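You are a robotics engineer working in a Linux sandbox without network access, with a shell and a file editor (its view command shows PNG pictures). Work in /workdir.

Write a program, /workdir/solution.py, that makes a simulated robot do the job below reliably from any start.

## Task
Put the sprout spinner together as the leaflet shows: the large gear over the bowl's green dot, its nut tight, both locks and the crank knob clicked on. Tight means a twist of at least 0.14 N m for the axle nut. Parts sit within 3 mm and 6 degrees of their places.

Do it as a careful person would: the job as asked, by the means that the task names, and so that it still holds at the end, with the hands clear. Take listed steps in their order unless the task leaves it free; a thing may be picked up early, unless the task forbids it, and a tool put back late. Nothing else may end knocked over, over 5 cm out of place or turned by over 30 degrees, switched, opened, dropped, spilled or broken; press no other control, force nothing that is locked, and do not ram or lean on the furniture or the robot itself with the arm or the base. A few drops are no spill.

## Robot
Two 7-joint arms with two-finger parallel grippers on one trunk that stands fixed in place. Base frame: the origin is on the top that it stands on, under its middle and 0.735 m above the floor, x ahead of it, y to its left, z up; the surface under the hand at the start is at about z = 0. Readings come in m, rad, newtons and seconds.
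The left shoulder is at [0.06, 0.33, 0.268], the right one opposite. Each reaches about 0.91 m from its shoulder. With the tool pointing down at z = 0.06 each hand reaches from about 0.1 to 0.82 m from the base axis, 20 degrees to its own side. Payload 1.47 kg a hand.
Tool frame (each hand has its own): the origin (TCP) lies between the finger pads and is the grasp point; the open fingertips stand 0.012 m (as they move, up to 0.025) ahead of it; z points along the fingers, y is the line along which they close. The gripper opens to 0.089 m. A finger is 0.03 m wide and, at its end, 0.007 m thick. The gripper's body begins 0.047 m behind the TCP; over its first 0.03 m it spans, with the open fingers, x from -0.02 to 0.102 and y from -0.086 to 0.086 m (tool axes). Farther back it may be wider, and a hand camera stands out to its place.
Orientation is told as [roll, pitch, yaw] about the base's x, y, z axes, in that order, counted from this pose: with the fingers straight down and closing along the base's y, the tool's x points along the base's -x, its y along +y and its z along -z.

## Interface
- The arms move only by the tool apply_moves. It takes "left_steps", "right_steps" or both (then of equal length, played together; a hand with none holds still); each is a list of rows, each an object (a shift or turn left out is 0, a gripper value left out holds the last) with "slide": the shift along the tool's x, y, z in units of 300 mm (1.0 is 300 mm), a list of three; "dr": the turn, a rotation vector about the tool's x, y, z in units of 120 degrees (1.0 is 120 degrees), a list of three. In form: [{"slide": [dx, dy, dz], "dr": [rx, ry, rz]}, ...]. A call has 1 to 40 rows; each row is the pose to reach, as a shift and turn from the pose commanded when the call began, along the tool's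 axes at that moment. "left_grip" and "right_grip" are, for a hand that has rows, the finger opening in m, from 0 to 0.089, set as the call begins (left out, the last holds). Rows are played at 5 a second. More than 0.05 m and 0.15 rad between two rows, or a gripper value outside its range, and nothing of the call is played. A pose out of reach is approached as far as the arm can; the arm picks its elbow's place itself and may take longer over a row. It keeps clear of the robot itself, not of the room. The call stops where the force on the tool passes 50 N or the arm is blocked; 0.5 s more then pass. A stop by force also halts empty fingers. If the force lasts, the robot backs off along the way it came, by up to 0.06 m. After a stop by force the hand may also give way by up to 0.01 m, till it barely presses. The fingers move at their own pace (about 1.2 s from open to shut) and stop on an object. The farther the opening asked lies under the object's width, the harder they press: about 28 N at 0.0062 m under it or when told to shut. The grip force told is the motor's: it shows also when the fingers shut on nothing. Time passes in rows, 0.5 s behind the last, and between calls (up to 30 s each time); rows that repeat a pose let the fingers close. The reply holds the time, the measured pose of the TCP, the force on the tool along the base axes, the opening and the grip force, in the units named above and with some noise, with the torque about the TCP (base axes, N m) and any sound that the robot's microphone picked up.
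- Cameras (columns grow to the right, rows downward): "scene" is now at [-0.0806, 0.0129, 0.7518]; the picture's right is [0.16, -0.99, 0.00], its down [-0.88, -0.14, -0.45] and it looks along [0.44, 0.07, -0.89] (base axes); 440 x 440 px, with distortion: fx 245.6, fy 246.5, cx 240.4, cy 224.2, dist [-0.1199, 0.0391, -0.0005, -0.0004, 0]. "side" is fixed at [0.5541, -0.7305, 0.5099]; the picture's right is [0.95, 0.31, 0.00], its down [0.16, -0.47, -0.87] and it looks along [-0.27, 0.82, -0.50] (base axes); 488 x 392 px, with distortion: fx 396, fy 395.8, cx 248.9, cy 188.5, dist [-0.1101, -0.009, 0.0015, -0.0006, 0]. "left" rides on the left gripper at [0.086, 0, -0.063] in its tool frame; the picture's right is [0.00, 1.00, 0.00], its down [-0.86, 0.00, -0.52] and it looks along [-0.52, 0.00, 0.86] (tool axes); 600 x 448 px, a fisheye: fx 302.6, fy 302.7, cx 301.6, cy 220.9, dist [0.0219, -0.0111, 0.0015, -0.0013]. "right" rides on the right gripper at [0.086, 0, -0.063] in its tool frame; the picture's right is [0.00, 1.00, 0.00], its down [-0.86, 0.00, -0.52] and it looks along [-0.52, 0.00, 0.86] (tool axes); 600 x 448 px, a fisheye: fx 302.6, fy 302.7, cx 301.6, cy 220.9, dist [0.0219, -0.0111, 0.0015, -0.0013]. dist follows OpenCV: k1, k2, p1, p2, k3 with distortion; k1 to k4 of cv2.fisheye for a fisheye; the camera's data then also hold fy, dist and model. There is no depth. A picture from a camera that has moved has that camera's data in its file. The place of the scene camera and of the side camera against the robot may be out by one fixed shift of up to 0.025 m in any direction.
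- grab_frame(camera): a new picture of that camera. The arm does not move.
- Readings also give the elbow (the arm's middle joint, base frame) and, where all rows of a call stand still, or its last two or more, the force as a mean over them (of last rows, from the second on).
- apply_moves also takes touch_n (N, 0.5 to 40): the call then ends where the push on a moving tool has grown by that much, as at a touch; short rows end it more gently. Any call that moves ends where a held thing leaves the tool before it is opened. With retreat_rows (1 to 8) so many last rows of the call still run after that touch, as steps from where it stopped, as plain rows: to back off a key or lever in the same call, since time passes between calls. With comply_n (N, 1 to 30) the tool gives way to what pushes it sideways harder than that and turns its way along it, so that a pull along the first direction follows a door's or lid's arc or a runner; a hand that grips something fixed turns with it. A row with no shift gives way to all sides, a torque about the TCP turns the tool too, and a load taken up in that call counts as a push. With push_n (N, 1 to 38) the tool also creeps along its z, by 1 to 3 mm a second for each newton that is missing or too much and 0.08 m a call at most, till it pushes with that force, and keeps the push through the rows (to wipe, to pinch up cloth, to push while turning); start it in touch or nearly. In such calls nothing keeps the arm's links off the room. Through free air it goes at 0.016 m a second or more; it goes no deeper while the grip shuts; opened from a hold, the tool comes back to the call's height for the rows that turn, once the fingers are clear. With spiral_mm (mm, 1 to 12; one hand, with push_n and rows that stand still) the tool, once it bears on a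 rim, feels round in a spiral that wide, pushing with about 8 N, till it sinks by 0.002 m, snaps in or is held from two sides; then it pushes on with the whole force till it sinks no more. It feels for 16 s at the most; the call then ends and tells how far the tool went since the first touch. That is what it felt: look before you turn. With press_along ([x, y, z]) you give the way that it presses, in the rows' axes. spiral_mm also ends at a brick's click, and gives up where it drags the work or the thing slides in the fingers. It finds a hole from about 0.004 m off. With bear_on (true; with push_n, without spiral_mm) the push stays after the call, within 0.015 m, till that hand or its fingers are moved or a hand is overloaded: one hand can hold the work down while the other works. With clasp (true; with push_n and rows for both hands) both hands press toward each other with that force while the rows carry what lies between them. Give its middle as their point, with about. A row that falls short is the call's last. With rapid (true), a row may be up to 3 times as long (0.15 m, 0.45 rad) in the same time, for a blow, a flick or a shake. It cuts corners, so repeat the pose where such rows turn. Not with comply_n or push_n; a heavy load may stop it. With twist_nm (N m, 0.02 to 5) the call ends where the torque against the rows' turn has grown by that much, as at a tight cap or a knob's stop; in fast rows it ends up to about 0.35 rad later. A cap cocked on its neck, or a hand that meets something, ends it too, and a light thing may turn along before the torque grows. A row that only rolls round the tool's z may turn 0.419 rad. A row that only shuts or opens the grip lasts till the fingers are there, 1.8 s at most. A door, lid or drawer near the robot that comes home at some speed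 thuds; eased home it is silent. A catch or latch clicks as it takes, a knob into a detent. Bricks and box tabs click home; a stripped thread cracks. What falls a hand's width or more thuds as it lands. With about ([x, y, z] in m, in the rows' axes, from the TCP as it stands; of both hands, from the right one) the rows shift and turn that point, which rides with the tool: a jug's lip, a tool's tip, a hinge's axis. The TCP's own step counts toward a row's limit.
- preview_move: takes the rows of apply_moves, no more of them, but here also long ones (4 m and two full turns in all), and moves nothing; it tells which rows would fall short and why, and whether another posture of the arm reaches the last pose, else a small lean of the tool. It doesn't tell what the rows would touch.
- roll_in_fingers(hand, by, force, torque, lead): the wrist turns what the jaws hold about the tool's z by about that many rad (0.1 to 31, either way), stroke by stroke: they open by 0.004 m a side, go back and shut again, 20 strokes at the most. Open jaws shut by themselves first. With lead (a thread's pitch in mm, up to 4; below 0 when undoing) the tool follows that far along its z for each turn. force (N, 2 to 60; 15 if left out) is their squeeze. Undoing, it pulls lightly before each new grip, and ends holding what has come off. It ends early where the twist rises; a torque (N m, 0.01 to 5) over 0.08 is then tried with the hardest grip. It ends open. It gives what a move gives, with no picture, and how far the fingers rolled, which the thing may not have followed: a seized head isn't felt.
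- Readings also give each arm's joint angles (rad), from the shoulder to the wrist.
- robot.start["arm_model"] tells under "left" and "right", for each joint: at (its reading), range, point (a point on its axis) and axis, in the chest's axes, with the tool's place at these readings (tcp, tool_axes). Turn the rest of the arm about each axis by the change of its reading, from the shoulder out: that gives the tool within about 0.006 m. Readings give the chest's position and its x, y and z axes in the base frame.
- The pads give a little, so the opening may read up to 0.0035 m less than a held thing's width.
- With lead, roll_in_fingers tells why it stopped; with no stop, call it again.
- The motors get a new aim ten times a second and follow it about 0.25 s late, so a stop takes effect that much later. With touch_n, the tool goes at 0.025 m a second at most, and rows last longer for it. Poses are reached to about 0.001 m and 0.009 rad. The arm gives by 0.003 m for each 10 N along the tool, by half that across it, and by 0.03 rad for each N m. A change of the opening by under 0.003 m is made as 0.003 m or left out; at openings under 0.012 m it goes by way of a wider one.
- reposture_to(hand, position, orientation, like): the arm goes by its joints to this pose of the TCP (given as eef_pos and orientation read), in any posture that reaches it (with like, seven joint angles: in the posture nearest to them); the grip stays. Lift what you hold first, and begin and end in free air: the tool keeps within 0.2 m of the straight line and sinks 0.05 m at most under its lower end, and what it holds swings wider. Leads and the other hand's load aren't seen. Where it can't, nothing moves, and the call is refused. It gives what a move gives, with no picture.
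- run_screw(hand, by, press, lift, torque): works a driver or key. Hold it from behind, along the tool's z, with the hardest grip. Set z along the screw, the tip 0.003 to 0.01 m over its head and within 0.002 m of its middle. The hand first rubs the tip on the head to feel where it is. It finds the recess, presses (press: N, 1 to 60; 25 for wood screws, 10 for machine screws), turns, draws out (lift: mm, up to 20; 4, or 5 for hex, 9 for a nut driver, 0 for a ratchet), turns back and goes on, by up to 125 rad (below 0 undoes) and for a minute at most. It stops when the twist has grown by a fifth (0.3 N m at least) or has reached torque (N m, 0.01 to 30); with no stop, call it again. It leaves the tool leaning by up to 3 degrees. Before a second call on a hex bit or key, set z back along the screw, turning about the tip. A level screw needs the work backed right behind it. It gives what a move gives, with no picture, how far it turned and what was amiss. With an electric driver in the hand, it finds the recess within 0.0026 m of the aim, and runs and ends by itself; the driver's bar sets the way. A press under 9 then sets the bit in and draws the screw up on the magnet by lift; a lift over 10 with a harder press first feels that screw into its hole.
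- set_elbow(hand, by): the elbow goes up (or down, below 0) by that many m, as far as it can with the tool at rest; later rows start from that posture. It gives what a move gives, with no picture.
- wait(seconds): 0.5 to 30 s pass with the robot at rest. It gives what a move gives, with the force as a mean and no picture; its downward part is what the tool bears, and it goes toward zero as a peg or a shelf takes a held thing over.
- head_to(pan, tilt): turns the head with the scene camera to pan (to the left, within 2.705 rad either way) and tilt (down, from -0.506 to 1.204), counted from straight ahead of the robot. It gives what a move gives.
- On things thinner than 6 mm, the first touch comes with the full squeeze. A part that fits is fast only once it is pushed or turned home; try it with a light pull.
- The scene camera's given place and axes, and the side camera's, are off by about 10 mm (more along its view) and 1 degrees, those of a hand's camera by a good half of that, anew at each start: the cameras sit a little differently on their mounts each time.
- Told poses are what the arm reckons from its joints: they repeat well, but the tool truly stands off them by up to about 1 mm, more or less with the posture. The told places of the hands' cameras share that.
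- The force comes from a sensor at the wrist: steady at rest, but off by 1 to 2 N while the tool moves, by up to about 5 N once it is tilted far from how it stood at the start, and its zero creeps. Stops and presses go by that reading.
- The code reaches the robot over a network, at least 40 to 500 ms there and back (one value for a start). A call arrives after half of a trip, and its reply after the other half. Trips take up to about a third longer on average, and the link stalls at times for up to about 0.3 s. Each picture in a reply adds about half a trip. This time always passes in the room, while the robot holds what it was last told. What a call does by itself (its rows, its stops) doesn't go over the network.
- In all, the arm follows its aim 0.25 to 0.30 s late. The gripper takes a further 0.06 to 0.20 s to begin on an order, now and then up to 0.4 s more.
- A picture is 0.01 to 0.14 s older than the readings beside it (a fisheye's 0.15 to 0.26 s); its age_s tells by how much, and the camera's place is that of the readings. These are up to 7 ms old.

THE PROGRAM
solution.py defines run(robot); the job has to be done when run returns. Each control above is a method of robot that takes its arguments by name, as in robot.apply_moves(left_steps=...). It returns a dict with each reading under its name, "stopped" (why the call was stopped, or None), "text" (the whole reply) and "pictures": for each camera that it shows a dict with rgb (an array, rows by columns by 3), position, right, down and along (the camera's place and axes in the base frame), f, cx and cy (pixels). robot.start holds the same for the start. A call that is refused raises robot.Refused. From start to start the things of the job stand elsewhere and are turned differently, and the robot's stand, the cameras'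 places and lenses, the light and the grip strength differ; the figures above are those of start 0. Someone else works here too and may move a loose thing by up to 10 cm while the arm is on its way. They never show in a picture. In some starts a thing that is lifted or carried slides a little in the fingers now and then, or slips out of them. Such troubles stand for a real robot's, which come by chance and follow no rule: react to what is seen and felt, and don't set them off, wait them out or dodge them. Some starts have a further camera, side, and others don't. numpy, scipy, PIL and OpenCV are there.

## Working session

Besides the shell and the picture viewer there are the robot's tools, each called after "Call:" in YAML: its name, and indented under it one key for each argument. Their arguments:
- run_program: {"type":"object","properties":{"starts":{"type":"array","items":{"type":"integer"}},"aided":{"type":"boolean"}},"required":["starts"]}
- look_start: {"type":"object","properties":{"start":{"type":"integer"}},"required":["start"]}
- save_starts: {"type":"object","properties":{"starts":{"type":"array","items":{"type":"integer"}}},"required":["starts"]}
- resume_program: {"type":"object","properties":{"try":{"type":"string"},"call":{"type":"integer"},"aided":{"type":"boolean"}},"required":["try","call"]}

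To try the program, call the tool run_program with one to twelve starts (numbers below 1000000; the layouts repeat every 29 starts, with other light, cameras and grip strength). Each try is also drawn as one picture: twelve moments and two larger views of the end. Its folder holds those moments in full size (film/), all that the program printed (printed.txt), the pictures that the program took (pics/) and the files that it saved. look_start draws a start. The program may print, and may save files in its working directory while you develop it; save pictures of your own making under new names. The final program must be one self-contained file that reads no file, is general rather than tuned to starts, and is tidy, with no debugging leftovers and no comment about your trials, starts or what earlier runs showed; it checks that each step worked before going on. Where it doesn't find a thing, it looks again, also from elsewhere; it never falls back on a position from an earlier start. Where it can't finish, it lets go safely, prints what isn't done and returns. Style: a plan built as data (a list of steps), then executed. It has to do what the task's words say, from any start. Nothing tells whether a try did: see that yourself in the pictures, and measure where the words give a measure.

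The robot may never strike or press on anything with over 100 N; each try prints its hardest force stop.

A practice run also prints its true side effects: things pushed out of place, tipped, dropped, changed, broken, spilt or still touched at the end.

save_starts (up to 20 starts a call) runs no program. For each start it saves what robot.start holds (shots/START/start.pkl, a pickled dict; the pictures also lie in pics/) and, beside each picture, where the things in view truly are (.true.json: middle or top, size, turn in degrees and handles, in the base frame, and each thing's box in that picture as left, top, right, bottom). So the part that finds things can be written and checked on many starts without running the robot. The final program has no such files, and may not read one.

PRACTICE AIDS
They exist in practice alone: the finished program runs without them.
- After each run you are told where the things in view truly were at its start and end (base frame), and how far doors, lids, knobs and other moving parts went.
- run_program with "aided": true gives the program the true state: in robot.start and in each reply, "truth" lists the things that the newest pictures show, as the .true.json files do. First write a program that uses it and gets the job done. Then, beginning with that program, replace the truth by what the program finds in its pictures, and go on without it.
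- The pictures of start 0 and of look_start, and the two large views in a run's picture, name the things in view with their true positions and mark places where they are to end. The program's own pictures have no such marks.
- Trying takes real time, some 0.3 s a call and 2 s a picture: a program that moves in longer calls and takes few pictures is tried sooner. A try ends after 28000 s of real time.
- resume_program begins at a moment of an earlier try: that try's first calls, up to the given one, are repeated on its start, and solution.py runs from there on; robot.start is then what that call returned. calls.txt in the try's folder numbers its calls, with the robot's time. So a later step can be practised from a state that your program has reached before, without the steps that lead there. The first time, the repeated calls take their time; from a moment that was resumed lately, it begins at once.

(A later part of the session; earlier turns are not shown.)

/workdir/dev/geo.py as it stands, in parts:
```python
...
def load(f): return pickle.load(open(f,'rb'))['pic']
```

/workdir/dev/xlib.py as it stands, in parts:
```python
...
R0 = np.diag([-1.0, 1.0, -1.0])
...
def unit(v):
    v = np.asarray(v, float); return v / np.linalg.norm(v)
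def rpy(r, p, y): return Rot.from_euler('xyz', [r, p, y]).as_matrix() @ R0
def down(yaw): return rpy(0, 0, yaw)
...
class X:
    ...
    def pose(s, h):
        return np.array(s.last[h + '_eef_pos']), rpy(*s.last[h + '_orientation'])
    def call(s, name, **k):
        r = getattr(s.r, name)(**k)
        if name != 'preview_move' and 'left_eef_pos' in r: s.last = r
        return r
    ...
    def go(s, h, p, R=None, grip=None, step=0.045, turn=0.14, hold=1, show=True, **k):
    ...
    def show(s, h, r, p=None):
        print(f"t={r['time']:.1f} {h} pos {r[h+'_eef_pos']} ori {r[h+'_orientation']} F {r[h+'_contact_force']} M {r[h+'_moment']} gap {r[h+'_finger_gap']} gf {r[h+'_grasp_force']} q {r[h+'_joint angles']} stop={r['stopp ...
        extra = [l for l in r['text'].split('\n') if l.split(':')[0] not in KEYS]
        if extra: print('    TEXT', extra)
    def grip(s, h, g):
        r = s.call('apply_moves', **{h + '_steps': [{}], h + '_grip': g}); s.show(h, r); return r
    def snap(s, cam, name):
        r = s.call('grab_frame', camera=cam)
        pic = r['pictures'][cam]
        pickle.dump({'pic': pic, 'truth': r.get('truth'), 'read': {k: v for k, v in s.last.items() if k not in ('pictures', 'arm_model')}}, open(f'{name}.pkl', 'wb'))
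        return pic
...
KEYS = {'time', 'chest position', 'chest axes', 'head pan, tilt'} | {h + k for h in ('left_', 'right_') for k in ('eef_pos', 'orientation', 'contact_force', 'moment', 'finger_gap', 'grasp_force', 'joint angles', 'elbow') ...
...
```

View /workdir/view/m.png

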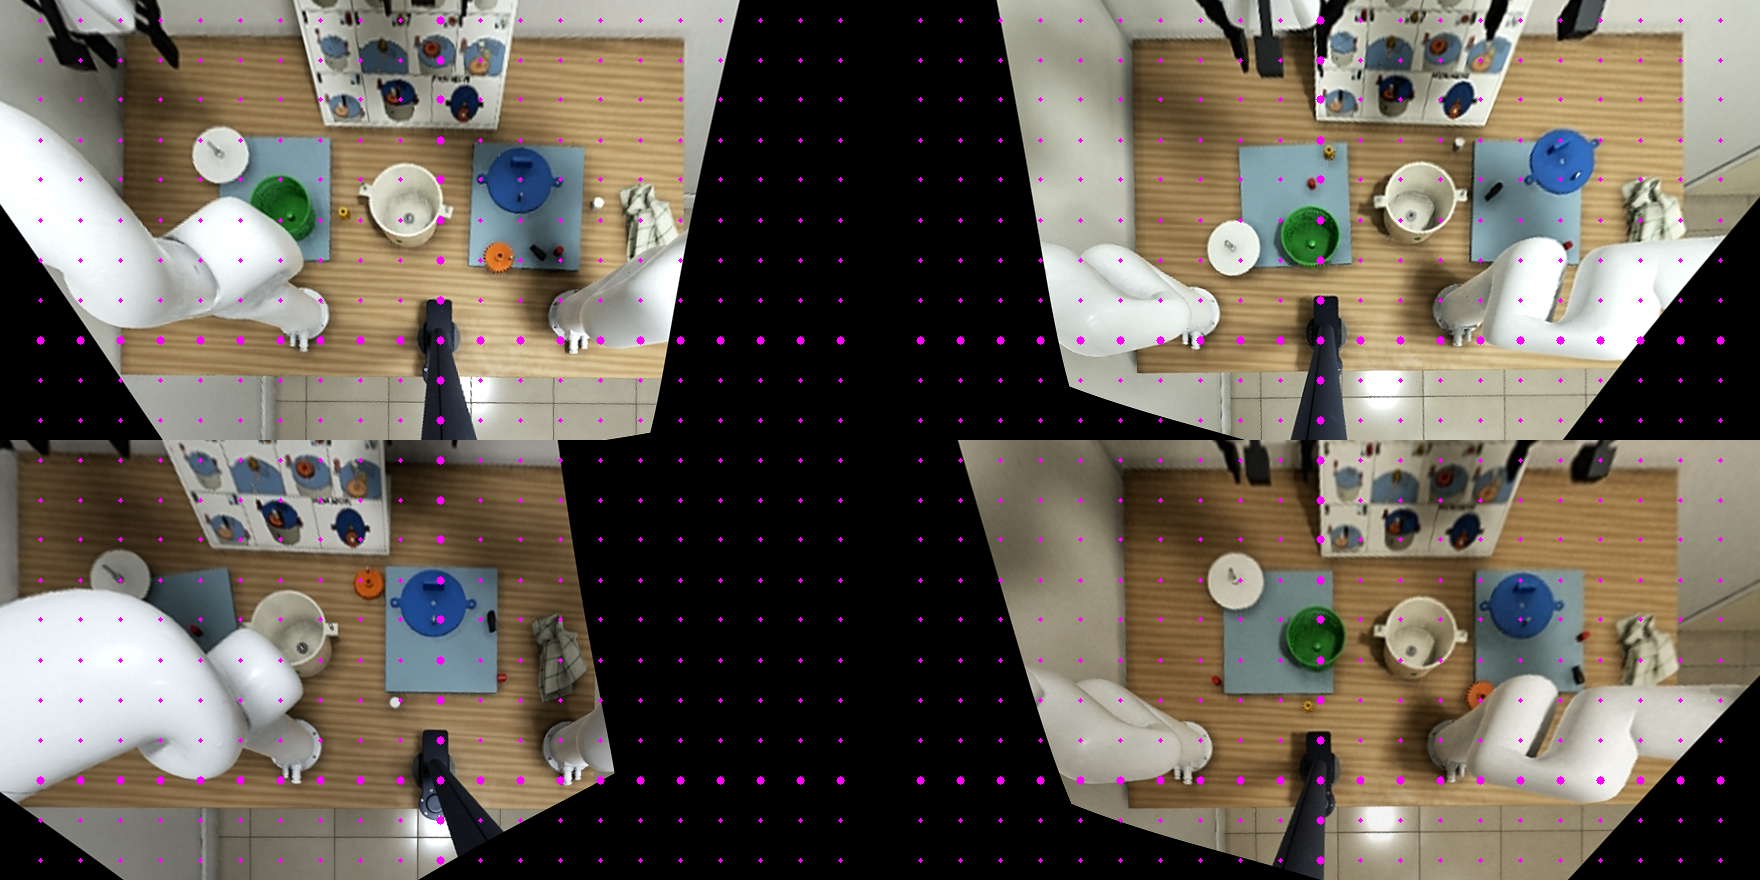

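```bash
cd /workdir; grep -a -m2 "stop=stopped" runs/006_start0/printed.txt | sed 's/.*stop=//'; cat > dev/kin.py <<'E'
def turn(axis, angle):
    """Rotation matrices about one axis, for an angle or an array of them."""
    angle = np.asarray(angle, float)[..., None, None]
    x, y, z = unit(axis)
    k = np.array([[0, -z, y], [z, 0, -x], [-y, x, 0]])
    return np.eye(3) + np.sin(angle) * k + (1 - np.cos(angle)) * (k @ k)


def apply(R, v):
    return np.einsum('...ij,...j->...i', R, v)


def dot(a, b):
    return np.sum(a * b, -1)


def wrap(angle, period=2 * math.pi):
    return (angle + period / 2) % period - period / 2


def angle_about(axis, a, b):
    """The turn about the axis that takes a toward b."""
    return np.arctan2(dot(axis, np.cross(a, b)), dot(a, b) - dot(a, axis) * dot(b, axis))


def angles_for(axis, a, b, value):
    """Both turns about the axis after which a . b equals the value; NaN where there is none."""
    along = dot(a, axis) * dot(b, axis)
    c, s = dot(a, b) - along, dot(axis, np.cross(a, b))
    with np.errstate(invalid='ignore', divide='ignore'):
        spread = np.arccos((value - along) / np.hypot(c, s))
    return np.stack([np.arctan2(s, c) + spread, np.arctan2(s, c) - spread])


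class Chain:
    """Forward and closed-form inverse kinematics of one arm."""

    def __init__(self, model, chest, axes):
        axes = np.array(axes)
        self.at = np.array(model['at'])
        self.low, self.high = np.array(model['range']).T
        self.point = np.array(chest) + np.array(model['point']) @ axes
        self.axis = np.array([unit(a) for a in np.array(model['axis']) @ axes])
        self.tcp = np.array(chest) + np.array(model['tcp']) @ axes
        self.tool = Rot.from_matrix((np.array(model['tool_axes']) @ axes).T).as_matrix()

    def links(self, q):
        """For postures q, each link's motion (R, t) away from the model's posture."""
        R, t, out = np.eye(3), np.zeros(3), []
        for j in range(7):
            Rj = turn(self.axis[j], q[..., j] - self.at[j])
            R, t = R @ Rj, t + apply(R, self.point[j] - Rj @ self.point[j])
            out.append((R, t))
        return out

    def forward(self, q):
        R, t = self.links(q)[6]
        return t + R @ self.tcp, R @ self.tool

    def postures(self, p, R, count=72):
        """All postures that reach a tool pose, sampled over the last joint."""
        a, S, E, W, G = self.axis, self.point[0], self.point[3], self.point[4], self.point[6]
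        d7 = np.linspace(self.low[6], self.high[6], count) - self.at[6]
        whole = R @ self.tool.T
        R6 = whole @ turn(a[6], -d7)
        reach = p + whole @ (G - self.tcp) + R6 @ (W - G) - S
        d4 = angles_for(a[3], W - E, E - S, (dot(reach, reach) - dot(W - E, W - E) - dot(E - S, E - S)) / 2)
        R4 = turn(a[3], d4)
        bent = R4 @ (W - E) + E - S
        a6 = R6 @ a[5]
        d5 = angles_for(a[4], a[5], apply(R4.swapaxes(-1, -2), bent), dot(a6, reach))
        R45 = R4 @ turn(a[4], d5)

        def frame(u, v):
            u, v = np.broadcast_arrays(u, v)
            return np.stack([unit(u), unit(np.cross(u, v)), unit(np.cross(u, np.cross(u, v)))], -1)
        R3 = frame(reach, a6) @ frame(bent, R45 @ a[5]).swapaxes(-1, -2)
        d6 = angle_about(a[5], a[6], apply((R3 @ R45).swapaxes(-1, -2), R6 @ a[6]))
        d2 = angles_for(a[1], a[2], a[0], dot(R3 @ a[2], a[0]))
        R2 = turn(a[1], d2)
        d1 = angle_about(a[0], R2 @ a[2], R3 @ a[2])
        d3 = angle_about(a[2], a[3], apply((turn(a[0], d1) @ R2).swapaxes(-1, -2), R3 @ a[3]))
        q = np.stack(np.broadcast_arrays(d1, d2, d3, d4, d5, d6, d7), -1).reshape(-1, 7) + self.at
        middle = (self.low + self.high) / 2
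        q = middle + wrap(q - middle)
        return q[np.all((q >= self.low) & (q <= self.high), 1)]
E
sed -i 's|v = np.asarray(v, float); return v / np.linalg.norm(v)|v = np.asarray(v, float); return v / np.linalg.norm(v, axis=-1, keepdims=True)|' dev/xlib.py
cat > /tmp/t.py <<'E'
exec(open('/workdir/dev/xlib.py').read()); exec(open('/workdir/dev/kin.py').read())
np.set_printoptions(precision=2,suppress=True,linewidth=200)
st=pickle.load(open('/workdir/shots/0/start.pkl','rb'))
import time,glob
for h in('left','right'):
    c=Chain(st['arm_model'][h],st['chest position'],st['chest axes'])
    t=time.time(); Q=c.postures(np.array([.3,.0,.1]),down(0)); print(time.time()-t,len(Q))
    p,R=c.forward(Q); print(abs(p-[.3,0,.1]).max(),abs(R-down(0)).max())
    print(Q[np.argsort(abs(Q[:,2])+abs(Q[:,4]))[:3]])
    errs=[]
    for f in glob.glob('/workdir/runs/006_start0/*.pkl'):
        rd=pickle.load(open(f,'rb'))['read']; p,R=c.forward(np.array(rd[h+'_joint angles'])); errs.append(np.linalg.norm(p-rd[h+'_eef_pos']))
    print(max(errs))
c=Chain(st['arm_model']['right'],st['chest position'],st['chest axes'])
for P in ([.151,-.388,.04],[.17,-.39,.035],[.212,-.284,.045]):
  for yaw in (0,-1.57,-3.14,1.57):
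    Q=c.postures(np.array(P),down(yaw)); 
    if len(Q):
        m=np.minimum(Q-c.low,c.high-Q).min(1); print(P,yaw,len(Q),Q[m.argmax()],m.max())
E
python3 /tmp/t.py
```

```text
stopped in row 3 (left hand): the force on the tool changed by as much as was asked; the commanded pose now lies on the row's line, as far along as the tool got err [0.3 0.5 0.6]
stopped in row 3 (left hand): the force on the tool changed by as much as was asked; the commanded pose now lies on the row's line, as far along as the tool got err [ 0.8 -0.3  3. ]
0.0022323131561279297 85
7.778175931438813e-05 7.200132964091672e-15
[[ 0.07  0.01  0.88  2.44 -0.01  0.69 -2.19]
 [ 2.45  0.07 -1.5   2.44  0.11  0.7  -2.28]
 [-0.57  0.08  1.51  2.44 -0.12  0.7  -2.11]]
0.0012120627344074447
0.0021657943725585938 85
7.103864402268484e-05 1.2714242338897133e-14
[[ 0.02  0.01  0.92  2.45 -0.01  0.69 -2.19]
 [ 2.46  0.07 -1.51  2.44  0.11  0.7  -2.28]
 [-0.58  0.08  1.52  2.44 -0.12  0.7  -2.11]]
0.0008966429259898871
[0.151, -0.388, 0.04] 0 66 [ 2.04  0.32 -2.77  3.   -2.88 -0.45 -0.99] 0.158655390475817
[0.151, -0.388, 0.04] -1.57 64 [-0.04 -0.32 -0.37  3.    2.88 -0.45  1.42] 0.1586455436310339
[0.151, -0.388, 0.04] -3.14 60 [ 1.99  0.33 -2.74  3.   -2.85 -0.46  2.11] 0.1557402013792255
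[0.151, -0.388, 0.04] 1.57 62 [ 2.06  0.32 -2.79  3.   -2.89 -0.45 -2.54] 0.160180863200869
[0.17, -0.39, 0.035] 0 74 [ 0.2  -0.25 -0.53  2.95  2.84 -0.43 -0.04] 0.2121473361984072
[0.17, -0.39, 0.035] -1.57 74 [ 1.88  0.26 -2.57  2.95 -2.8  -0.43  0.56] 0.20769565580670468
[0.17, -0.39, 0.035] -3.14 73 [ 1.96  0.24 -2.62  2.95 -2.85 -0.42  2.19] 0.20798052844078274
[0.17, -0.39, 0.035] 1.57 73 [ 1.93  0.25 -2.6   2.95 -2.83 -0.43 -2.54] 0.21155186284966865
[0.212, -0.284, 0.045] 0 72 [ 2.34  0.25 -2.24  2.85 -2.71 -0.49 -0.3 ] 0.313597334043338
[0.212, -0.284, 0.045] -1.57 70 [-1.75  0.25  2.24  2.84  2.72 -0.49  2.45] 0.3144055072498593
[0.212, -0.284, 0.045] -3.14 72 [-1.77  0.25  2.25  2.84  2.73 -0.49 -2.28] 0.31666092706005466
[0.212, -0.284, 0.045] 1.57 74 [ 2.36  0.25 -2.25  2.84 -2.73 -0.49 -1.85] 0.3161230184485988
```

```bash
cd /workdir; cat > dev/e5.py <<'E'
def run(robot):
    import time
    np.set_printoptions(precision=2,suppress=True,linewidth=200)
    x = X(robot); st = robot.start; h = 'right'
    c = Chain(st['arm_model'][h], st['chest position'], st['chest axes'])
    def rp(p, R, q=None):
        ori = list(Rot.from_matrix(R @ R0).as_euler('xyz'))
        t = x.last['time']; q0 = np.array(x.last[h + '_joint angles'])
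        try:
            r = x.call('reposture_to', hand=h, position=[float(v) for v in p], orientation=ori, **({} if q is None else {'like': [float(v) for v in q]}))
            q1 = np.array(r[h + '_joint angles'])
            print('  OK dt %.1f maxdq %.2f' % (r['time'] - t, abs(q1 - q0).max()), 'like', q, 'got', q1, r['stopped'], [l for l in r['text'].split('\n') if l.split(':')[0] not in KEYS and 'allow' not in l])
            return True
        except robot.Refused as e:
            print('  refused like', q, e); return False
    rp([0.35, -0.35, 0.2], down(0))
    for P in ([.151, -.388, .04], [.17, -.39, .035], [.19, -.36, .035]):
        for yaw, pitch in ((0, 0), (-1.57, 0), (-2.3, 0), (-3.14, 0), (1.57, 0), (-3.7, -0.3), (-3.7, -0.45), (-0.57, 0.5)):
            R = rpy(0, pitch, yaw)
            p0, Ra = x.pose(h)
            r = x.call('preview_move', right_steps=[{'slide': list(Ra.T @ (P - p0) / .3), 'dr': list(Rot.from_matrix(Ra.T @ R).as_rotvec() / math.radians(120))}])
            print(P, yaw, pitch, r['text'])
    print({k: v for k, v in r.items()})
    for P, yaw in (([.19, -.36, .045], -3.14), ([.17, -.39, .045], -3.4), ([.151, -.388, .045], -3.6)):
        R = down(yaw); Q = c.postures(np.array(P), R, 24)
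        Q = Q[(np.minimum(Q - c.low, c.high - Q).min(1) > 0.05)]
        print(P, yaw, len(Q))
        for q in Q[::3]:
            if rp(P, R, q):
                x.snap('side', f'n{x.n}'); x.n += 1
                x.go(h, np.array(P) + [0, 0, .06], R)
                rp([0.35, -0.35, 0.2], down(-2))
E
cat dev/xlib.py dev/kin.py dev/e5.py > solution.py
```

```text
(no output)
```

Call:
run_program:
  starts: [0]
  aided: true

```text
start 0: the program ran to its end; ended at 43 s after 53 calls; force stops 1, the hardest at 50 N; side effects: none; picture: runs/007_start0/film.png
truly, at the start (base frame, m): spinner bowl middle [0.293, 0.073, 0.052], turned -105.0 degrees; spinner basket middle [0.29, 0.355, 0.04], turned 76.0 degrees; drive disc middle [0.438, 0.525, 0.033], turned -84.0 degrees; spinner lid middle [0.385, -0.193, 0.024], turned -92.0 degrees; small gear middle [0.304, 0.23, 0.01], turned 129.0 degrees; large gear middle [0.198, -0.144, 0.021], turned -102.0 degrees; lid lock middle [0.165, 0.459, 0.01], turned -115.0 degrees; lid lock middle [0.212, -0.284, 0.02], turned 116.0 degrees; axle nut middle [0.326, -0.377, 0.013], turned -43.0 degrees; black crank knob middle [0.208, -0.236, 0.02], turned -7.0 degrees; spinner parts board middle [0.34, 0.4, 0.005], turned -90.0 degrees; sprout spinner leaflet middle [0.615, 0.069, 0.133], turned -91.0 degrees; spinner parts board middle [0.325, -0.211, 0.005], turned -92.0 degrees
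truly, at the end (base frame, m): spinner bowl middle [0.293, 0.073, 0.052], turned -105.0 degrees; spinner basket middle [0.29, 0.355, 0.04], turned 76.0 degrees; drive disc middle [0.438, 0.525, 0.033], turned -84.0 degrees; spinner lid middle [0.384, -0.194, 0.024], turned -92.0 degrees; small gear middle [0.304, 0.23, 0.01], turned 129.0 degrees; large gear middle [0.197, -0.144, 0.021], turned -102.0 degrees; lid lock middle [0.165, 0.459, 0.01], turned -115.0 degrees; lid lock middle [0.211, -0.285, 0.02], turned 116.0 degrees; axle nut middle [0.313, -0.353, 0.013], turned -57.0 degrees; black crank knob middle [0.21, -0.239, 0.02], turned -42.0 degrees; napkin middle [0.281, -0.494, 0.022], its own corners [[0.389, -0.496, 0.006], [0.291, -0.458, 0.001], [0.171, -0.468, 0.001], [0.261, -0.552, 0.001]], 16% lying open; spinner parts board middle [0.324, -0.211, 0.005], turned -92.0 degrees; spinner parts board middle [0.34, 0.4, 0.005], turned -90.0 degrees
hardest at 50 N']
t=21.2 right pos [0.19, -0.3602, 0.1054] ori [0.0, 0.0, -3.14] F [-0.1, 0.1, 0.0] M [0.0, 0.0, -0.01] gap 0.0888 gf 0.1 q [2.053, 0.579, -2.573, 2.883, -2.723, -0.808, 2.243] stop=None err [ 0.  -0.2  0.4]
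    TEXT ["right joints allow a turn about the tool's z of: [1.222, -0.698]", 'stops so far: 1, the hardest at 50 N']
  OK dt 5.2 maxdq 3.85 like None got [-1.8  -0.72  1.24  2.27 -2.42 -1.25  1.07] None ['stops so far: 1, the hardest at 50 N']
  OK dt 6.6 maxdq 4.77 like [ 1.08 -0.53 -0.94  3.    2.37 -0.63 -2.26] got [ 1.12 -0.56 -0.95  3.    2.34 -0.65 -2.21] None ['stops so far: 1, the hardest at 50 N']
t=34.5 right pos [0.1905, -0.3608, 0.105] ori [-0.005, 0.0, -3.133] F [-0.3, -0.2, -0.2] M [0.03, -0.05, -0.01] gap 0.0888 gf 0.0 q [1.011, -0.805, -0.784, 2.93, 2.477, -0.958, -2.321] stop=None err [ 0.5 -0.8  0. ]
    TEXT ["right joints allow a turn about the tool's z of: [1.222, -0.698]", 'stops so far: 1, the hardest at 50 N']
  OK dt 6.2 maxdq 4.77 like None got [ 1.5  -0.41 -1.28  2.22  2.7  -1.09  2.45] None ['stops so far: 1, the hardest at 50 N']
  refused like [-1.77 -0.83  1.1   3.06 -2.1  -0.87  1.46] it found no way there; nothing moved
  refused like [-1.16 -0.33  0.7   2.93 -2.7  -0.5   2.26] it found no way there; nothing moved
[0.17, -0.39, 0.045] -3.4 18
  refused like [-2.83  0.33  2.55  2.95  2.75 -0.49 -2.79] it found no way there; nothing moved
  refused like [-2.17  0.76  2.12  3.07  2.18 -0.8  -1.99] it found no way there; nothing moved
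  refused like [ 1.53  0.44 -2.36  2.99 -2.54 -0.56  1.99] it found no way there; nothing moved
  refused like [ 0.32 -0.33 -0.6   2.95  2.75 -0.49 -2.79] it found no way there; nothing moved
  refused like [ 0.97 -0.76 -1.02  3.07  2.18 -0.8  -1.99] it found no way there; nothing moved
  refused like [-1.61 -0.44  0.78  2.99 -2.54 -0.56  1.99] it found no way there; nothing moved
[0.151, -0.388, 0.045] -3.6 17
  refused like [-2.86  0.42  2.58  3.02  2.69 -0.52 -2.52] it found no way there; nothing moved
  refused like [ 1.23  0.7  -2.27  3.11 -2.3  -0.73  1.73] it found no way there; nothing moved
  refused like [ 1.94  0.36 -2.72  3.   -2.83 -0.49  2.52] it found no way there; nothing moved
  refused like [ 0.29 -0.42 -0.57  3.02  2.69 -0.52 -2.52] it found no way there; nothing moved
  refused like [-1.91 -0.7   0.87  3.11 -2.3  -0.73  1.73] it found no way there; nothing moved
  refused like [-1.2  -0.36  0.42  3.   -2.83 -0.49  2.52] it found no way there; nothing moved
```

```bash
cd /workdir; grep -av "allow a turn\|^t=" runs/007_start0/printed.txt | cut -c1-330 | head -75
```

```text
  OK dt 2.2 maxdq 1.02 like None got [ 0.68 -0.77 -0.66  2.64 -0.47  1.2  -2.78] None []
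[0.151, -0.388, 0.04] 0 0 right hand would fall short: row 1 (row 1: the arm would meet the robot's body; short by 0.101 m and 0.0 rad; no clear posture reaches the last pose from here)
[0.151, -0.388, 0.04] -1.57 0 right hand would fall short: row 1 (row 1: joint 2, 4 at its end (1 is at the shoulder); short by 0.069 m and 0.401 rad; no clear posture reaches the last pose from here)
[0.151, -0.388, 0.04] -2.3 0 right hand would fall short: row 1 (row 1: the arm would meet the robot's body; short by 0.076 m and 0.681 rad; no clear posture reaches the last pose from here)
[0.151, -0.388, 0.04] -3.14 0 right hand would fall short: row 1 (row 1: joint 2, 4 at its end (1 is at the shoulder); short by 0.069 m and 0.838 rad; no clear posture reaches the last pose from here)
[0.151, -0.388, 0.04] 1.57 0 right hand would fall short: row 1 (row 1: joint 2, 7 at its end (1 is at the shoulder); short by 0.128 m and 0.785 rad; no clear posture reaches the last pose from here)
[0.151, -0.388, 0.04] -3.7 -0.3 right hand would fall short: row 1 (row 1: joint 2, 7 at its end (1 is at the shoulder); short by 0.173 m and 1.745 rad; another posture of the arm reaches the last pose)
[0.151, -0.388, 0.04] -3.7 -0.45 right hand would fall short: row 1 (row 1: joint 2, 7 at its end (1 is at the shoulder); short by 0.176 m and 1.763 rad; another posture of the arm reaches the last pose)
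[0.151, -0.388, 0.04] -0.57 0.5 right hand would fall short: row 1 (row 1: the arm would meet the robot's body; short by 0.043 m and 0.122 rad; no clear posture reaches the last pose from here; it does with the tool turned by [-0.035, 0.244, 0.087] rad about the base axes)
[0.17, -0.39, 0.035] 0 0 right hand would fall short: row 1 (row 1: the arm would meet the robot's body; short by 0.079 m and 0.0 rad; no clear posture reaches the last pose from here; it does with the tool turned by [0.262, 0.0, 0.0] rad about the base axes)
[0.17, -0.39, 0.035] -1.57 0 right hand would fall short: row 1 (row 1: joint 2, 4 at its end (1 is at the shoulder); short by 0.054 m and 0.332 rad; no clear posture reaches the last pose from here)
[0.17, -0.39, 0.035] -2.3 0 right hand would fall short: row 1 (row 1: the arm would meet the robot's body; short by 0.057 m and 0.541 rad; no clear posture reaches the last pose from here)
[0.17, -0.39, 0.035] -3.14 0 right hand would fall short: row 1 (row 1: joint 2, 4 at its end (1 is at the shoulder); short by 0.055 m and 0.681 rad; no clear posture reaches the last pose from here; it does with the tool turned by [0.262, 0.0, 0.0] rad about the base axes)
[0.17, -0.39, 0.035] 1.57 0 right hand would fall short: row 1 (row 1: joint 2, 7 at its end (1 is at the shoulder); short by 0.122 m and 0.785 rad; no clear posture reaches the last pose from here)
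[0.17, -0.39, 0.035] -3.7 -0.3 right hand would fall short: row 1 (row 1: joint 2, 7 at its end (1 is at the shoulder); short by 0.166 m and 1.745 rad; another posture of the arm reaches the last pose)
[0.17, -0.39, 0.035] -3.7 -0.45 right hand would fall short: row 1 (row 1: joint 2, 7 at its end (1 is at the shoulder); short by 0.169 m and 1.763 rad; another posture of the arm reaches the last pose)
[0.17, -0.39, 0.035] -0.57 0.5 right hand would fall short: row 1 (row 1: the arm would meet the robot's body; short by 0.006 m and 0.017 rad; no clear posture reaches the last pose from here; it does with the tool turned by [-0.192, 0.122, 0.122] rad about the base axes)
[0.19, -0.36, 0.035] 0 0 right hand would fall short: row 1 (row 1: the arm would meet the robot's body; short by 0.069 m and 0.0 rad; no clear posture reaches the last pose from here; it does with the tool turned by [0.0, 0.524, 0.0] rad about the base axes)
[0.19, -0.36, 0.035] -1.57 0 right hand would fall short: row 1 (row 1: joint 2, 4 at its end (1 is at the shoulder); short by 0.042 m and 0.279 rad; no clear posture reaches the last pose from here)
[0.19, -0.36, 0.035] -2.3 0 right hand would fall short: row 1 (row 1: joint 2, 4 at its end (1 is at the shoulder); short by 0.042 m and 0.401 rad; no clear posture reaches the last pose from here)
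[0.19, -0.36, 0.035] -3.14 0 right hand would fall short: row 1 (row 1: joint 2, 4 at its end (1 is at the shoulder); short by 0.042 m and 0.559 rad; another posture of the arm reaches the last pose)
[0.19, -0.36, 0.035] 1.57 0 right hand would fall short: row 1 (row 1: joint 2, 7 at its end (1 is at the shoulder); short by 0.105 m and 0.716 rad; no clear posture reaches the last pose from here)
[0.19, -0.36, 0.035] -3.7 -0.3 right hand would fall short: row 1 (row 1: joint 2, 7 at its end (1 is at the shoulder); short by 0.152 m and 1.71 rad; another posture of the arm reaches the last pose)
[0.19, -0.36, 0.035] -3.7 -0.45 right hand would fall short: row 1 (row 1: joint 2, 7 at its end (1 is at the shoulder); short by 0.154 m and 1.745 rad; another posture of the arm reaches the last pose)
[0.19, -0.36, 0.035] -0.57 0.5 every row is in reach
{'stopped': None, 'text': 'every row is in reach', 'every row is in reach': '', 'truth': [{'name': 'spinner bowl', 'centre': [0.293, 0.073, 0.052], 'size': [0.206, 0.158, 0.103], 'yaw': -105.0, 'tilt': 0, 'foot_top_z': [0.0, 0.103]}, {'name': 'spinner basket', 'centre': [0.29, 0.355, 0.04], 'size': [0.134, 0.134, 0.06], 'yaw': 7
[0.19, -0.36, 0.045] -3.14 20
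  refused like [-2.51  0.3   2.49  2.93  2.75 -0.49 -2.79] it found no way there; nothing moved
  refused like [-1.87  0.74  2.08  3.05  2.16 -0.8  -1.99] it found no way there; nothing moved
  OK dt 7.5 maxdq 2.17 like [ 1.55  0.58 -2.17  3.01 -2.31 -0.66  1.73] got [ 1.06 -0.1  -1.28  2.82 -1.26  0.36 -0.61] stopped (right hand): the force on the tool passed its limit at 50 N (the readings are from after the stop); the commanded pose is now the measured one ['stops so far: 1, the hardest at 50 N', 'stopped (right h
  OK dt 2.3 maxdq 1.24 like None got [ 0.87 -0.89 -0.8   2.62 -0.61  1.29 -0.65] None ['stops so far: 1, the hardest at 50 N']
  OK dt 4.3 maxdq 3.03 like [ 2.29  0.25 -2.66  2.91 -2.88 -0.47  2.52] got [ 2.11  0.29 -2.52  2.92 -2.78 -0.48  2.38] None ['stops so far: 1, the hardest at 50 N']
  OK dt 5.2 maxdq 3.85 like None got [-1.8  -0.72  1.24  2.27 -2.42 -1.25  1.07] None ['stops so far: 1, the hardest at 50 N']
  OK dt 6.6 maxdq 4.77 like [ 1.08 -0.53 -0.94  3.    2.37 -0.63 -2.26] got [ 1.12 -0.56 -0.95  3.    2.34 -0.65 -2.21] None ['stops so far: 1, the hardest at 50 N']
  OK dt 6.2 maxdq 4.77 like None got [ 1.5  -0.41 -1.28  2.22  2.7  -1.09  2.45] None ['stops so far: 1, the hardest at 50 N']
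  refused like [-1.77 -0.83  1.1   3.06 -2.1  -0.87  1.46] it found no way there; nothing moved
  refused like [-1.16 -0.33  0.7   2.93 -2.7  -0.5   2.26] it found no way there; nothing moved
[0.17, -0.39, 0.045] -3.4 18
  refused like [-2.83  0.33  2.55  2.95  2.75 -0.49 -2.79] it found no way there; nothing moved
  refused like [-2.17  0.76  2.12  3.07  2.18 -0.8  -1.99] it found no way there; nothing moved
  refused like [ 1.53  0.44 -2.36  2.99 -2.54 -0.56  1.99] it found no way there; nothing moved
  refused like [ 0.32 -0.33 -0.6   2.95  2.75 -0.49 -2.79] it found no way there; nothing moved
  refused like [ 0.97 -0.76 -1.02  3.07  2.18 -0.8  -1.99] it found no way there; nothing moved
  refused like [-1.61 -0.44  0.78  2.99 -2.54 -0.56  1.99] it found no way there; nothing moved
[0.151, -0.388, 0.045] -3.6 17
  refused like [-2.86  0.42  2.58  3.02  2.69 -0.52 -2.52] it found no way there; nothing moved
  refused like [ 1.23  0.7  -2.27  3.11 -2.3  -0.73  1.73] it found no way there; nothing moved
  refused like [ 1.94  0.36 -2.72  3.   -2.83 -0.49  2.52] it found no way there; nothing moved
  refused like [ 0.29 -0.42 -0.57  3.02  2.69 -0.52 -2.52] it found no way there; nothing moved
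  refused like [-1.91 -0.7   0.87  3.11 -2.3  -0.73  1.73] it found no way there; nothing moved
  refused like [-1.2  -0.36  0.42  3.   -2.83 -0.49  2.52] it found no way there; nothing moved
```

```bash
cd /workdir; cat > dev/xlib2.py <<'E'
class Y(X):
    def __init__(s, robot):
        X.__init__(s, robot); st = robot.start
        if 'arm_model' not in st: st = dict(st, arm_model=pickle.load(open('/workdir/shots/0/start.pkl', 'rb'))['arm_model'])
        s.chain = {h: Chain(st['arm_model'][h], [0, 0, .268], np.eye(3)) for h in ('left', 'right')}
        if 'left_eef_pos' not in st: s.call('wait', seconds=0.5)
    def fly(s, h, p, R, z=0.24):
        p0, Ra = s.pose(h); c = s.chain[h]
        if p0[2] < z - 0.02: s.go(h, [p0[0], p0[1], z], show=False)
        t = np.array([p[0], p[1], max(z, p[2])])
        Q = c.postures(t, R); m = np.minimum(Q - c.low, c.high - Q)
        cost = 0.5 * Q[:, 2] ** 2 + Q[:, 4] ** 2 + (np.maximum(0.3 - m, 0) ** 2).sum(1) * 10
        q = Q[cost.argmin()]
        r = s.call('reposture_to', hand=h, position=[float(v) for v in t], orientation=list(Rot.from_matrix(R @ R0).as_euler('xyz')), like=[float(v) for v in q])
        s.show(h, r, t)
    def truth(s, *names):
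        r = s.call('grab_frame', camera='scene')
        for t in r['truth']:
            if any(n in t['name'] for n in names) and 'size' in t: print('   TRUTH', t['name'], t['centre'], t['yaw'], t['tilt'], t['foot_top_z'])
    def pick(s, h, name, p, R, opening, grip=0.0):
        p = np.array(p); print('--- pick', name)
        s.fly(h, p, R)
        s.go(h, p + [0, 0, 0.05], R, grip=opening, show=False); s.snap(h, name + '_pre')
        s.go(h, p, R, step=0.015, touch_n=8); s.grip(h, grip); s.snap(h, name + '_held')
        s.go(h, p + [0, 0, 0.05], R, step=.02)
    def lower(s, h, name, p, R, above=0.03, under=0.004, touch=5):
        p = np.array(p); print('--- lower', name)
        s.fly(h, p, R); s.go(h, p + [0, 0, above], R); s.snap(h, name + '_over')
        r = s.go(h, p - [0, 0, under], R, step=0.002, hold=0, touch_n=touch); s.snap(h, name + '_touch')
        return r
    def push(s, h, n=15, force=10, **k):
        r = s.call('apply_moves', **{h + '_steps': [{}] * n}, push_n=force, **k); s.show(h, r); return r
    def leave(s, h, name, opening, up=0.06):
        s.grip(h, opening); p, R = s.pose(h); s.go(h, p + [0, 0, up], R, step=.02, show=False); s.snap(h, name + '_after')
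E
cat > dev/e6.py <<'E'
def run(robot):
    x = Y(robot); r = math.radians
    BL = np.array([.2931, .0731, 0]); BR = np.array([.294, .0739, 0]); Z = np.array([0, 0, 1.])
    x.fly('right', [0.35, -0.35, 0.3], down(-1))
    x.pick('left', 'basket', [0.29, 0.355, 0.051], down(r(-90)), 0.04)
    x.lower('left', 'basket', BL + Z * 0.044, down(r(-135)), above=0.04)
    x.truth('basket', 'bowl'); x.push('left', 8, 5); x.leave('left', 'basket', 0.035, 0.1); x.truth('basket', 'bowl')
    x.pick('left', 'disc', [0.438, 0.525, 0.034 + 0.026], down(r(-84)), 0.04)
    x.lower('left', 'disc', BL + Z * 0.108, down(r(-135)), under=0.008)
    x.truth('disc', 'bowl'); x.push('left', 8, 5); x.leave('left', 'disc', 0.035); x.truth('disc', 'basket', 'bowl')
    x.fly('left', [0.35, 0.4, 0.3], down(-1))
    x.pick('right', 'lid', [0.419, -0.1937, 0.046], down(r(-92)), 0.04)
    x.lower('right', 'lid', BR + 0.033 * np.array([math.cos(r(-15)), math.sin(r(-15)), 0]) + Z * (0.0854 + 0.036), down(r(-105)), above=0.035)
    x.truth('lid', 'disc', 'bowl')
E
cat dev/xlib.py dev/kin.py dev/xlib2.py dev/e6.py > solution.py; cat > dev/pp.sh <<'E'
#!/bin/bash
# short view of a run's printout
sed -e 's/ q \[[^]]*\]//' -e 's/,\? \?"[a-z]* joints allow[^"]*"//' -e "s/'[a-z]*_mean force: [^']*',\? \?//g" -e "s/,\? \?'stops so far[^']*'//" -e 's/the force on the tool changed by as much as was asked[^[]*err/TOUCH err/' "$1" | grep -av 'TEXT \[\]' | cut -c1-${2:-260}
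E
chmod +x dev/pp.sh
```

```text
(no output)
```

Call:
run_program:
  starts: [0]
  aided: true

```text
start 0: the program ran to its end; ended at 83 s after 56 calls; force stops 0; side effects: sp lid is still touched; picture: runs/008_start0/film.png
truly, at the start (base frame, m): spinner bowl middle [0.293, 0.073, 0.052], turned -105.0 degrees; spinner basket middle [0.29, 0.355, 0.04], turned 76.0 degrees; drive disc middle [0.438, 0.525, 0.033], turned -84.0 degrees; spinner lid middle [0.385, -0.193, 0.024], turned -92.0 degrees; small gear middle [0.304, 0.23, 0.01], turned 129.0 degrees; large gear middle [0.198, -0.144, 0.021], turned -102.0 degrees; lid lock middle [0.165, 0.459, 0.01], turned -115.0 degrees; lid lock middle [0.212, -0.284, 0.02], turned 116.0 degrees; axle nut middle [0.326, -0.377, 0.013], turned -43.0 degrees; black crank knob middle [0.208, -0.236, 0.02], turned -7.0 degrees; spinner parts board middle [0.34, 0.4, 0.005], turned -90.0 degrees; sprout spinner leaflet middle [0.615, 0.069, 0.133], turned -91.0 degrees; spinner parts board middle [0.325, -0.211, 0.005], turned -92.0 degrees
truly, at the end (base frame, m): spinner bowl middle [0.293, 0.073, 0.052], turned -105.0 degrees; spinner basket middle [0.293, 0.073, 0.04], turned 32.0 degrees; drive disc middle [0.293, 0.073, 0.087], turned -135.0 degrees; spinner lid middle [0.293, 0.073, 0.104], turned -105.0 degrees; small gear middle [0.304, 0.23, 0.01], turned 129.0 degrees; large gear middle [0.198, -0.144, 0.021], turned -102.0 degrees; lid lock middle [0.165, 0.459, 0.01], turned -115.0 degrees; lid lock middle [0.212, -0.284, 0.02], turned 116.0 degrees; axle nut middle [0.326, -0.377, 0.013], turned -43.0 degrees; black crank knob middle [0.211, -0.239, 0.02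], turned -42.0 degrees; sprout spinner leaflet middle [0.615, 0.069, 0.133], turned -91.0 degrees; spinner parts board middle [0.34, 0.4, 0.005], turned -90.0 degrees; spinner parts board middle [0.325, -0.211, 0.005], turned -92.0 degrees
-0.04, -0.01] gap 0.0888 gf 0.0 q [0.393, -0.293, -0.03, 2.306, -0.01, 1.133, -1.168] stop=None err [ 0.  -0.8  0.2]
t=69.6 right pos [0.4192, -0.1937, 0.0462] ori [0.002, -0.001, -1.606] F [-0.1, 0.0, 0.2] M [0.01, -0.01, -0.01] gap 0.04 gf 0.1 q [0.387, 0.079, -0.023, 2.562, -0.002, 0.499, -1.171] stop=None err [0.2 0.  0.2]
    TEXT ["right joints allow a turn about the tool's z of: [4.189, -1.92]"]
t=71.2 right pos [0.4191, -0.1938, 0.0462] ori [0.0, 0.007, -1.606] F [-1.1, 0.4, 0.2] M [-0.06, -0.15, 0.0] gap 0.012 gf 28.0 q [0.384, 0.077, -0.021, 2.564, 0.016, 0.497, -1.189] stop=None 
    TEXT ['left_mean force: [-0.1, -0.09, 0.12]', 'right_mean force: [-0.39, 0.12, 0.41]', "right joints allow a turn about the tool's z of: [4.189, -1.92]"]
t=73.0 right pos [0.4185, -0.1927, 0.0957] ori [0.003, -0.002, -1.606] F [-0.1, -0.3, -0.5] M [0.06, -0.05, 0.0] gap 0.012 gf 28.1 q [0.384, -0.059, -0.019, 2.536, -0.007, 0.663, -1.164] stop=None err [-0.5  1.  -0.3]
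    TEXT ["right joints allow a turn about the tool's z of: [4.189, -1.92]"]
--- lower lid
t=76.9 right pos [0.3254, 0.0652, 0.2398] ori [0.003, 0.0, -1.832] F [-0.2, -0.2, -0.7] M [0.04, -0.06, 0.0] gap 0.012 gf 27.8 q [-0.04, 0.026, 1.03, 1.991, -0.028, 1.136, -0.307] stop=None err [-0.5 -0.2 -0.2]
t=78.4 right pos [0.3259, 0.0652, 0.1568] ori [-0.002, -0.002, -1.833] F [0.0, 0.2, -1.1] M [-0.02, -0.04, 0.0] gap 0.012 gf 28.1 q [0.023, 0.188, 0.99, 2.126, -0.197, 0.923, -0.185] stop=None err [ 0.  -0.2  0.4]
    TEXT ["right joints allow a turn about the tool's z of: [3.316, -3.491]"]
t=82.7 right pos [0.3265, 0.0655, 0.1289] ori [0.0, 0.009, -1.833] F [0.2, 0.7, -0.8] M [0.1, -0.15, -0.01] gap 0.012 gf 27.8 q [0.058, 0.248, 0.951, 2.162, -0.267, 0.843, -0.136] stop=stopped in row 17 (right hand): the force on the tool changed by as much as was asked; the commanded pose now lies on the row's line, as far along as the tool got err [ 0.6  0.1 11.5]
    TEXT ["right joints allow a turn about the tool's z of: [3.316, -3.491]", "stopped in row 17 (right hand): the force on the tool changed by as much as was asked; the commanded pose now lies on the row's line, as far along as the tool got"]
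   TRUTH spinner bowl [0.293, 0.073, 0.052] -105.0 0 [0.0, 0.103]
   TRUTH drive disc [0.293, 0.073, 0.087] -135.0 0 [0.064, 0.11]
   TRUTH spinner lid [0.293, 0.073, 0.104] -105.0 2 [0.085, 0.122]
   TRUTH lid lock [0.165, 0.459, 0.01] -115.0 0 [0.0, 0.02]
   TRUTH lid lock [0.212, -0.284, 0.02] 116.0 0 [0.01, 0.03]
```

```bash
cd /workdir; dev/pp.sh runs/008_start0/printed.txt; tail -3 runs/008_start0/calls.txt
```

```text
t=2.6 right pos [0.3505, -0.3492, 0.2998] ori [0.003, 0.002, -1.002] F [-0.8, 0.2, -0.4] M [-0.02, -0.1, 0.01] gap 0.0888 gf 0.1 stop=None err [ 0.5  0.8 -0.2]
--- pick basket
t=4.9 left pos [0.2898, 0.355, 0.24] ori [0.0, 0.003, -1.573] F [0.1, -0.1, 0.1] M [0.01, 0.01, -0.01] gap 0.0888 gf 0.0 stop=None err [-0.2  0.   0. ]
t=9.7 left pos [0.2909, 0.3557, 0.051] ori [0.003, 0.005, -1.571] F [0.0, -0.1, 0.2] M [0.0, -0.01, -0.01] gap 0.04 gf 0.1 stop=None err [0.9 0.7 0. ]
t=11.3 left pos [0.2908, 0.3557, 0.0509] ori [0.003, 0.005, -1.571] F [-0.2, -0.1, 0.2] M [0.01, -0.04, 0.0] gap 0.0176 gf 27.7 stop=None 
t=13.0 left pos [0.2899, 0.3546, 0.1008] ori [0.002, -0.003, -1.571] F [0.0, -0.1, -0.4] M [0.0, -0.01, 0.0] gap 0.0176 gf 27.8 stop=None err [-0.1 -0.4 -0.2]
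--- lower basket
t=17.5 left pos [0.2935, 0.0743, 0.2403] ori [-0.002, -0.002, -2.355] F [0.1, 0.1, -0.6] M [-0.04, 0.01, 0.01] gap 0.0176 gf 27.3 stop=None err [0.4 1.2 0.3]
t=20.0 left pos [0.2933, 0.0716, 0.0841] ori [-0.002, -0.002, -2.355] F [0.0, 0.0, -0.5] M [-0.01, 0.0, -0.01] gap 0.0176 gf 27.7 stop=None err [ 0.2 -1.5  0.1]
t=23.5 left pos [0.2935, 0.0729, 0.0636] ori [0.003, 0.005, -2.355] F [0.1, 0.5, 0.1] M [0.04, -0.01, -0.01] gap 0.0176 gf 27.4 stop=stopped in row 13 (left hand): TOUCH err [ 0.4 -0.2 23.6]
    TEXT [, "stopped in row 13 (left hand): the force on the tool changed by as much as was asked; the commanded pose now lies on the row's line, as far along as the tool got"]
   TRUTH spinner bowl [0.293, 0.073, 0.052] -105.0 0 [0.0, 0.103]
   TRUTH spinner basket [0.293, 0.072, 0.053] 31.0 0 [0.022, 0.083]
t=26.3 left pos [0.2935, 0.073, 0.0634] ori [0.004, 0.009, -2.354] F [0.1, 2.5, 4.6] M [0.14, -0.03, -0.02] gap 0.0176 gf 27.8 stop=None 
t=28.0 left pos [0.2935, 0.0731, 0.0634] ori [0.002, 0.005, -2.355] F [0.0, -0.1, 0.3] M [0.0, 0.0, -0.01] gap 0.0348 gf 0.2 stop=None 
   TRUTH spinner bowl [0.293, 0.073, 0.052] -105.0 0 [0.0, 0.103]
   TRUTH spinner basket [0.293, 0.073, 0.04] 32.0 0 [0.01, 0.07]
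--- pick disc
t=34.2 left pos [0.4381, 0.5257, 0.2408] ori [-0.002, -0.002, -1.47] F [-0.1, 0.1, 0.2] M [-0.02, -0.01, -0.02] gap 0.0348 gf 0.1 stop=None err [0.1 0.7 0.8]
t=38.8 left pos [0.4379, 0.5248, 0.0596] ori [0.005, 0.0, -1.463] F [-0.2, -0.1, 0.2] M [0.0, -0.03, -0.01] gap 0.04 gf 0.0 stop=None err [-0.1 -0.2 -0.4]
t=40.3 left pos [0.4379, 0.5248, 0.0596] ori [0.005, 0.0, -1.463] F [-0.1, 0.1, 0.3] M [0.0, -0.01, -0.02] gap 0.0104 gf 27.8 stop=None 
t=42.1 left pos [0.4385, 0.5246, 0.1096] ori [-0.002, 0.0, -1.471] F [-0.2, 0.0, -0.8] M [-0.01, -0.03, -0.02] gap 0.0104 gf 27.9 stop=None err [ 0.5 -0.4 -0.4]
--- lower disc
t=46.2 left pos [0.2934, 0.0728, 0.2401] ori [0.002, 0.0, -2.355] F [-0.2, 0.1, -0.7] M [-0.02, -0.04, -0.01] gap 0.0104 gf 28.2 stop=None err [ 0.3 -0.3  0.1]
t=47.8 left pos [0.2927, 0.0738, 0.1381] ori [0.002, 0.002, -2.353] F [-0.1, 0.2, -0.6] M [-0.04, -0.02, -0.01] gap 0.0104 gf 28.0 stop=None err [-0.4  0.7  0.1]
t=51.8 left pos [0.2933, 0.0727, 0.1137] ori [0.002, 0.002, -2.361] F [-0.2, -0.1, 0.3] M [-0.02, -0.04, 0.0] gap 0.0104 gf 28.0 stop=stopped in row 16 (left hand): TOUCH err [ 0.2 -0.4 13.7]
    TEXT [, "stopped in row 16 (left hand): the force on the tool changed by as much as was asked; the commanded pose now lies on the row's line, as far along as the tool got"]
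   TRUTH spinner bowl [0.293, 0.073, 0.052] -105.0 0 [0.0, 0.103]
   TRUTH drive disc [0.294, 0.073, 0.087] -135.0 0 [0.064, 0.11]
t=54.6 left pos [0.2932, 0.0727, 0.1137] ori [0.0, 0.002, -2.363] F [-0.8, 0.9, 5.3] M [0.04, 0.04, 0.0] gap 0.0104 gf 27.5 stop=None 
t=56.5 left pos [0.293, 0.0728, 0.1137] ori [0.002, 0.002, -2.361] F [-0.1, 0.0, 0.1] M [-0.01, -0.03, 0.0] gap 0.0352 gf 0.1 stop=None 
   TRUTH spinner bowl [0.293, 0.073, 0.052] -105.0 0 [0.0, 0.103]
   TRUTH spinner basket [0.293, 0.073, 0.04] 32.0 0 [0.01, 0.07]
   TRUTH drive disc [0.293, 0.073, 0.087] -135.0 0 [0.064, 0.11]
t=61.7 left pos [0.3495, 0.4004, 0.3004] ori [0.0, -0.005, -1.0] F [0.0, -0.2, 0.0] M [0.01, 0.0, -0.01] gap 0.0352 gf 0.0 stop=None err [-0.5  0.4  0.4]
--- pick lid
t=64.6 right pos [0.419, -0.1945, 0.2402] ori [-0.004, -0.002, -1.604] F [-0.2, -0.1, 0.5] M [0.01, -0.04, -0.01] gap 0.0888 gf 0.0 stop=None err [ 0.  -0.8  0.2]
t=69.6 right pos [0.4192, -0.1937, 0.0462] ori [0.002, -0.001, -1.606] F [-0.1, 0.0, 0.2] M [0.01, -0.01, -0.01] gap 0.04 gf 0.1 stop=None err [0.2 0.  0.2]
t=71.2 right pos [0.4191, -0.1938, 0.0462] ori [0.0, 0.007, -1.606] F [-1.1, 0.4, 0.2] M [-0.06, -0.15, 0.0] gap 0.012 gf 28.0 stop=None 
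t=73.0 right pos [0.4185, -0.1927, 0.0957] ori [0.003, -0.002, -1.606] F [-0.1, -0.3, -0.5] M [0.06, -0.05, 0.0] gap 0.012 gf 28.1 stop=None err [-0.5  1.  -0.3]
--- lower lid
t=76.9 right pos [0.3254, 0.0652, 0.2398] ori [0.003, 0.0, -1.832] F [-0.2, -0.2, -0.7] M [0.04, -0.06, 0.0] gap 0.012 gf 27.8 stop=None err [-0.5 -0.2 -0.2]
t=78.4 right pos [0.3259, 0.0652, 0.1568] ori [-0.002, -0.002, -1.833] F [0.0, 0.2, -1.1] M [-0.02, -0.04, 0.0] gap 0.012 gf 28.1 stop=None err [ 0.  -0.2  0.4]
t=82.7 right pos [0.3265, 0.0655, 0.1289] ori [0.0, 0.009, -1.833] F [0.2, 0.7, -0.8] M [0.1, -0.15, -0.01] gap 0.012 gf 27.8 stop=stopped in row 17 (right hand): TOUCH err [ 0.6  0.1 11.5]
    TEXT [, "stopped in row 17 (right hand): the force on the tool changed by as much as was asked; the commanded pose now lies on the row's line, as far along as the tool got"]
   TRUTH spinner bowl [0.293, 0.073, 0.052] -105.0 0 [0.0, 0.103]
   TRUTH drive disc [0.293, 0.073, 0.087] -135.0 0 [0.064, 0.11]
   TRUTH spinner lid [0.293, 0.073, 0.104] -105.0 2 [0.085, 0.122]
   TRUTH lid lock [0.165, 0.459, 0.01] -115.0 0 [0.0, 0.02]
   TRUTH lid lock [0.212, -0.284, 0.02] 116.0 0 [0.01, 0.03]
54 82.7 s apply_moves
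55 82.8 s grab_frame
56 83.0 s grab_frame
```

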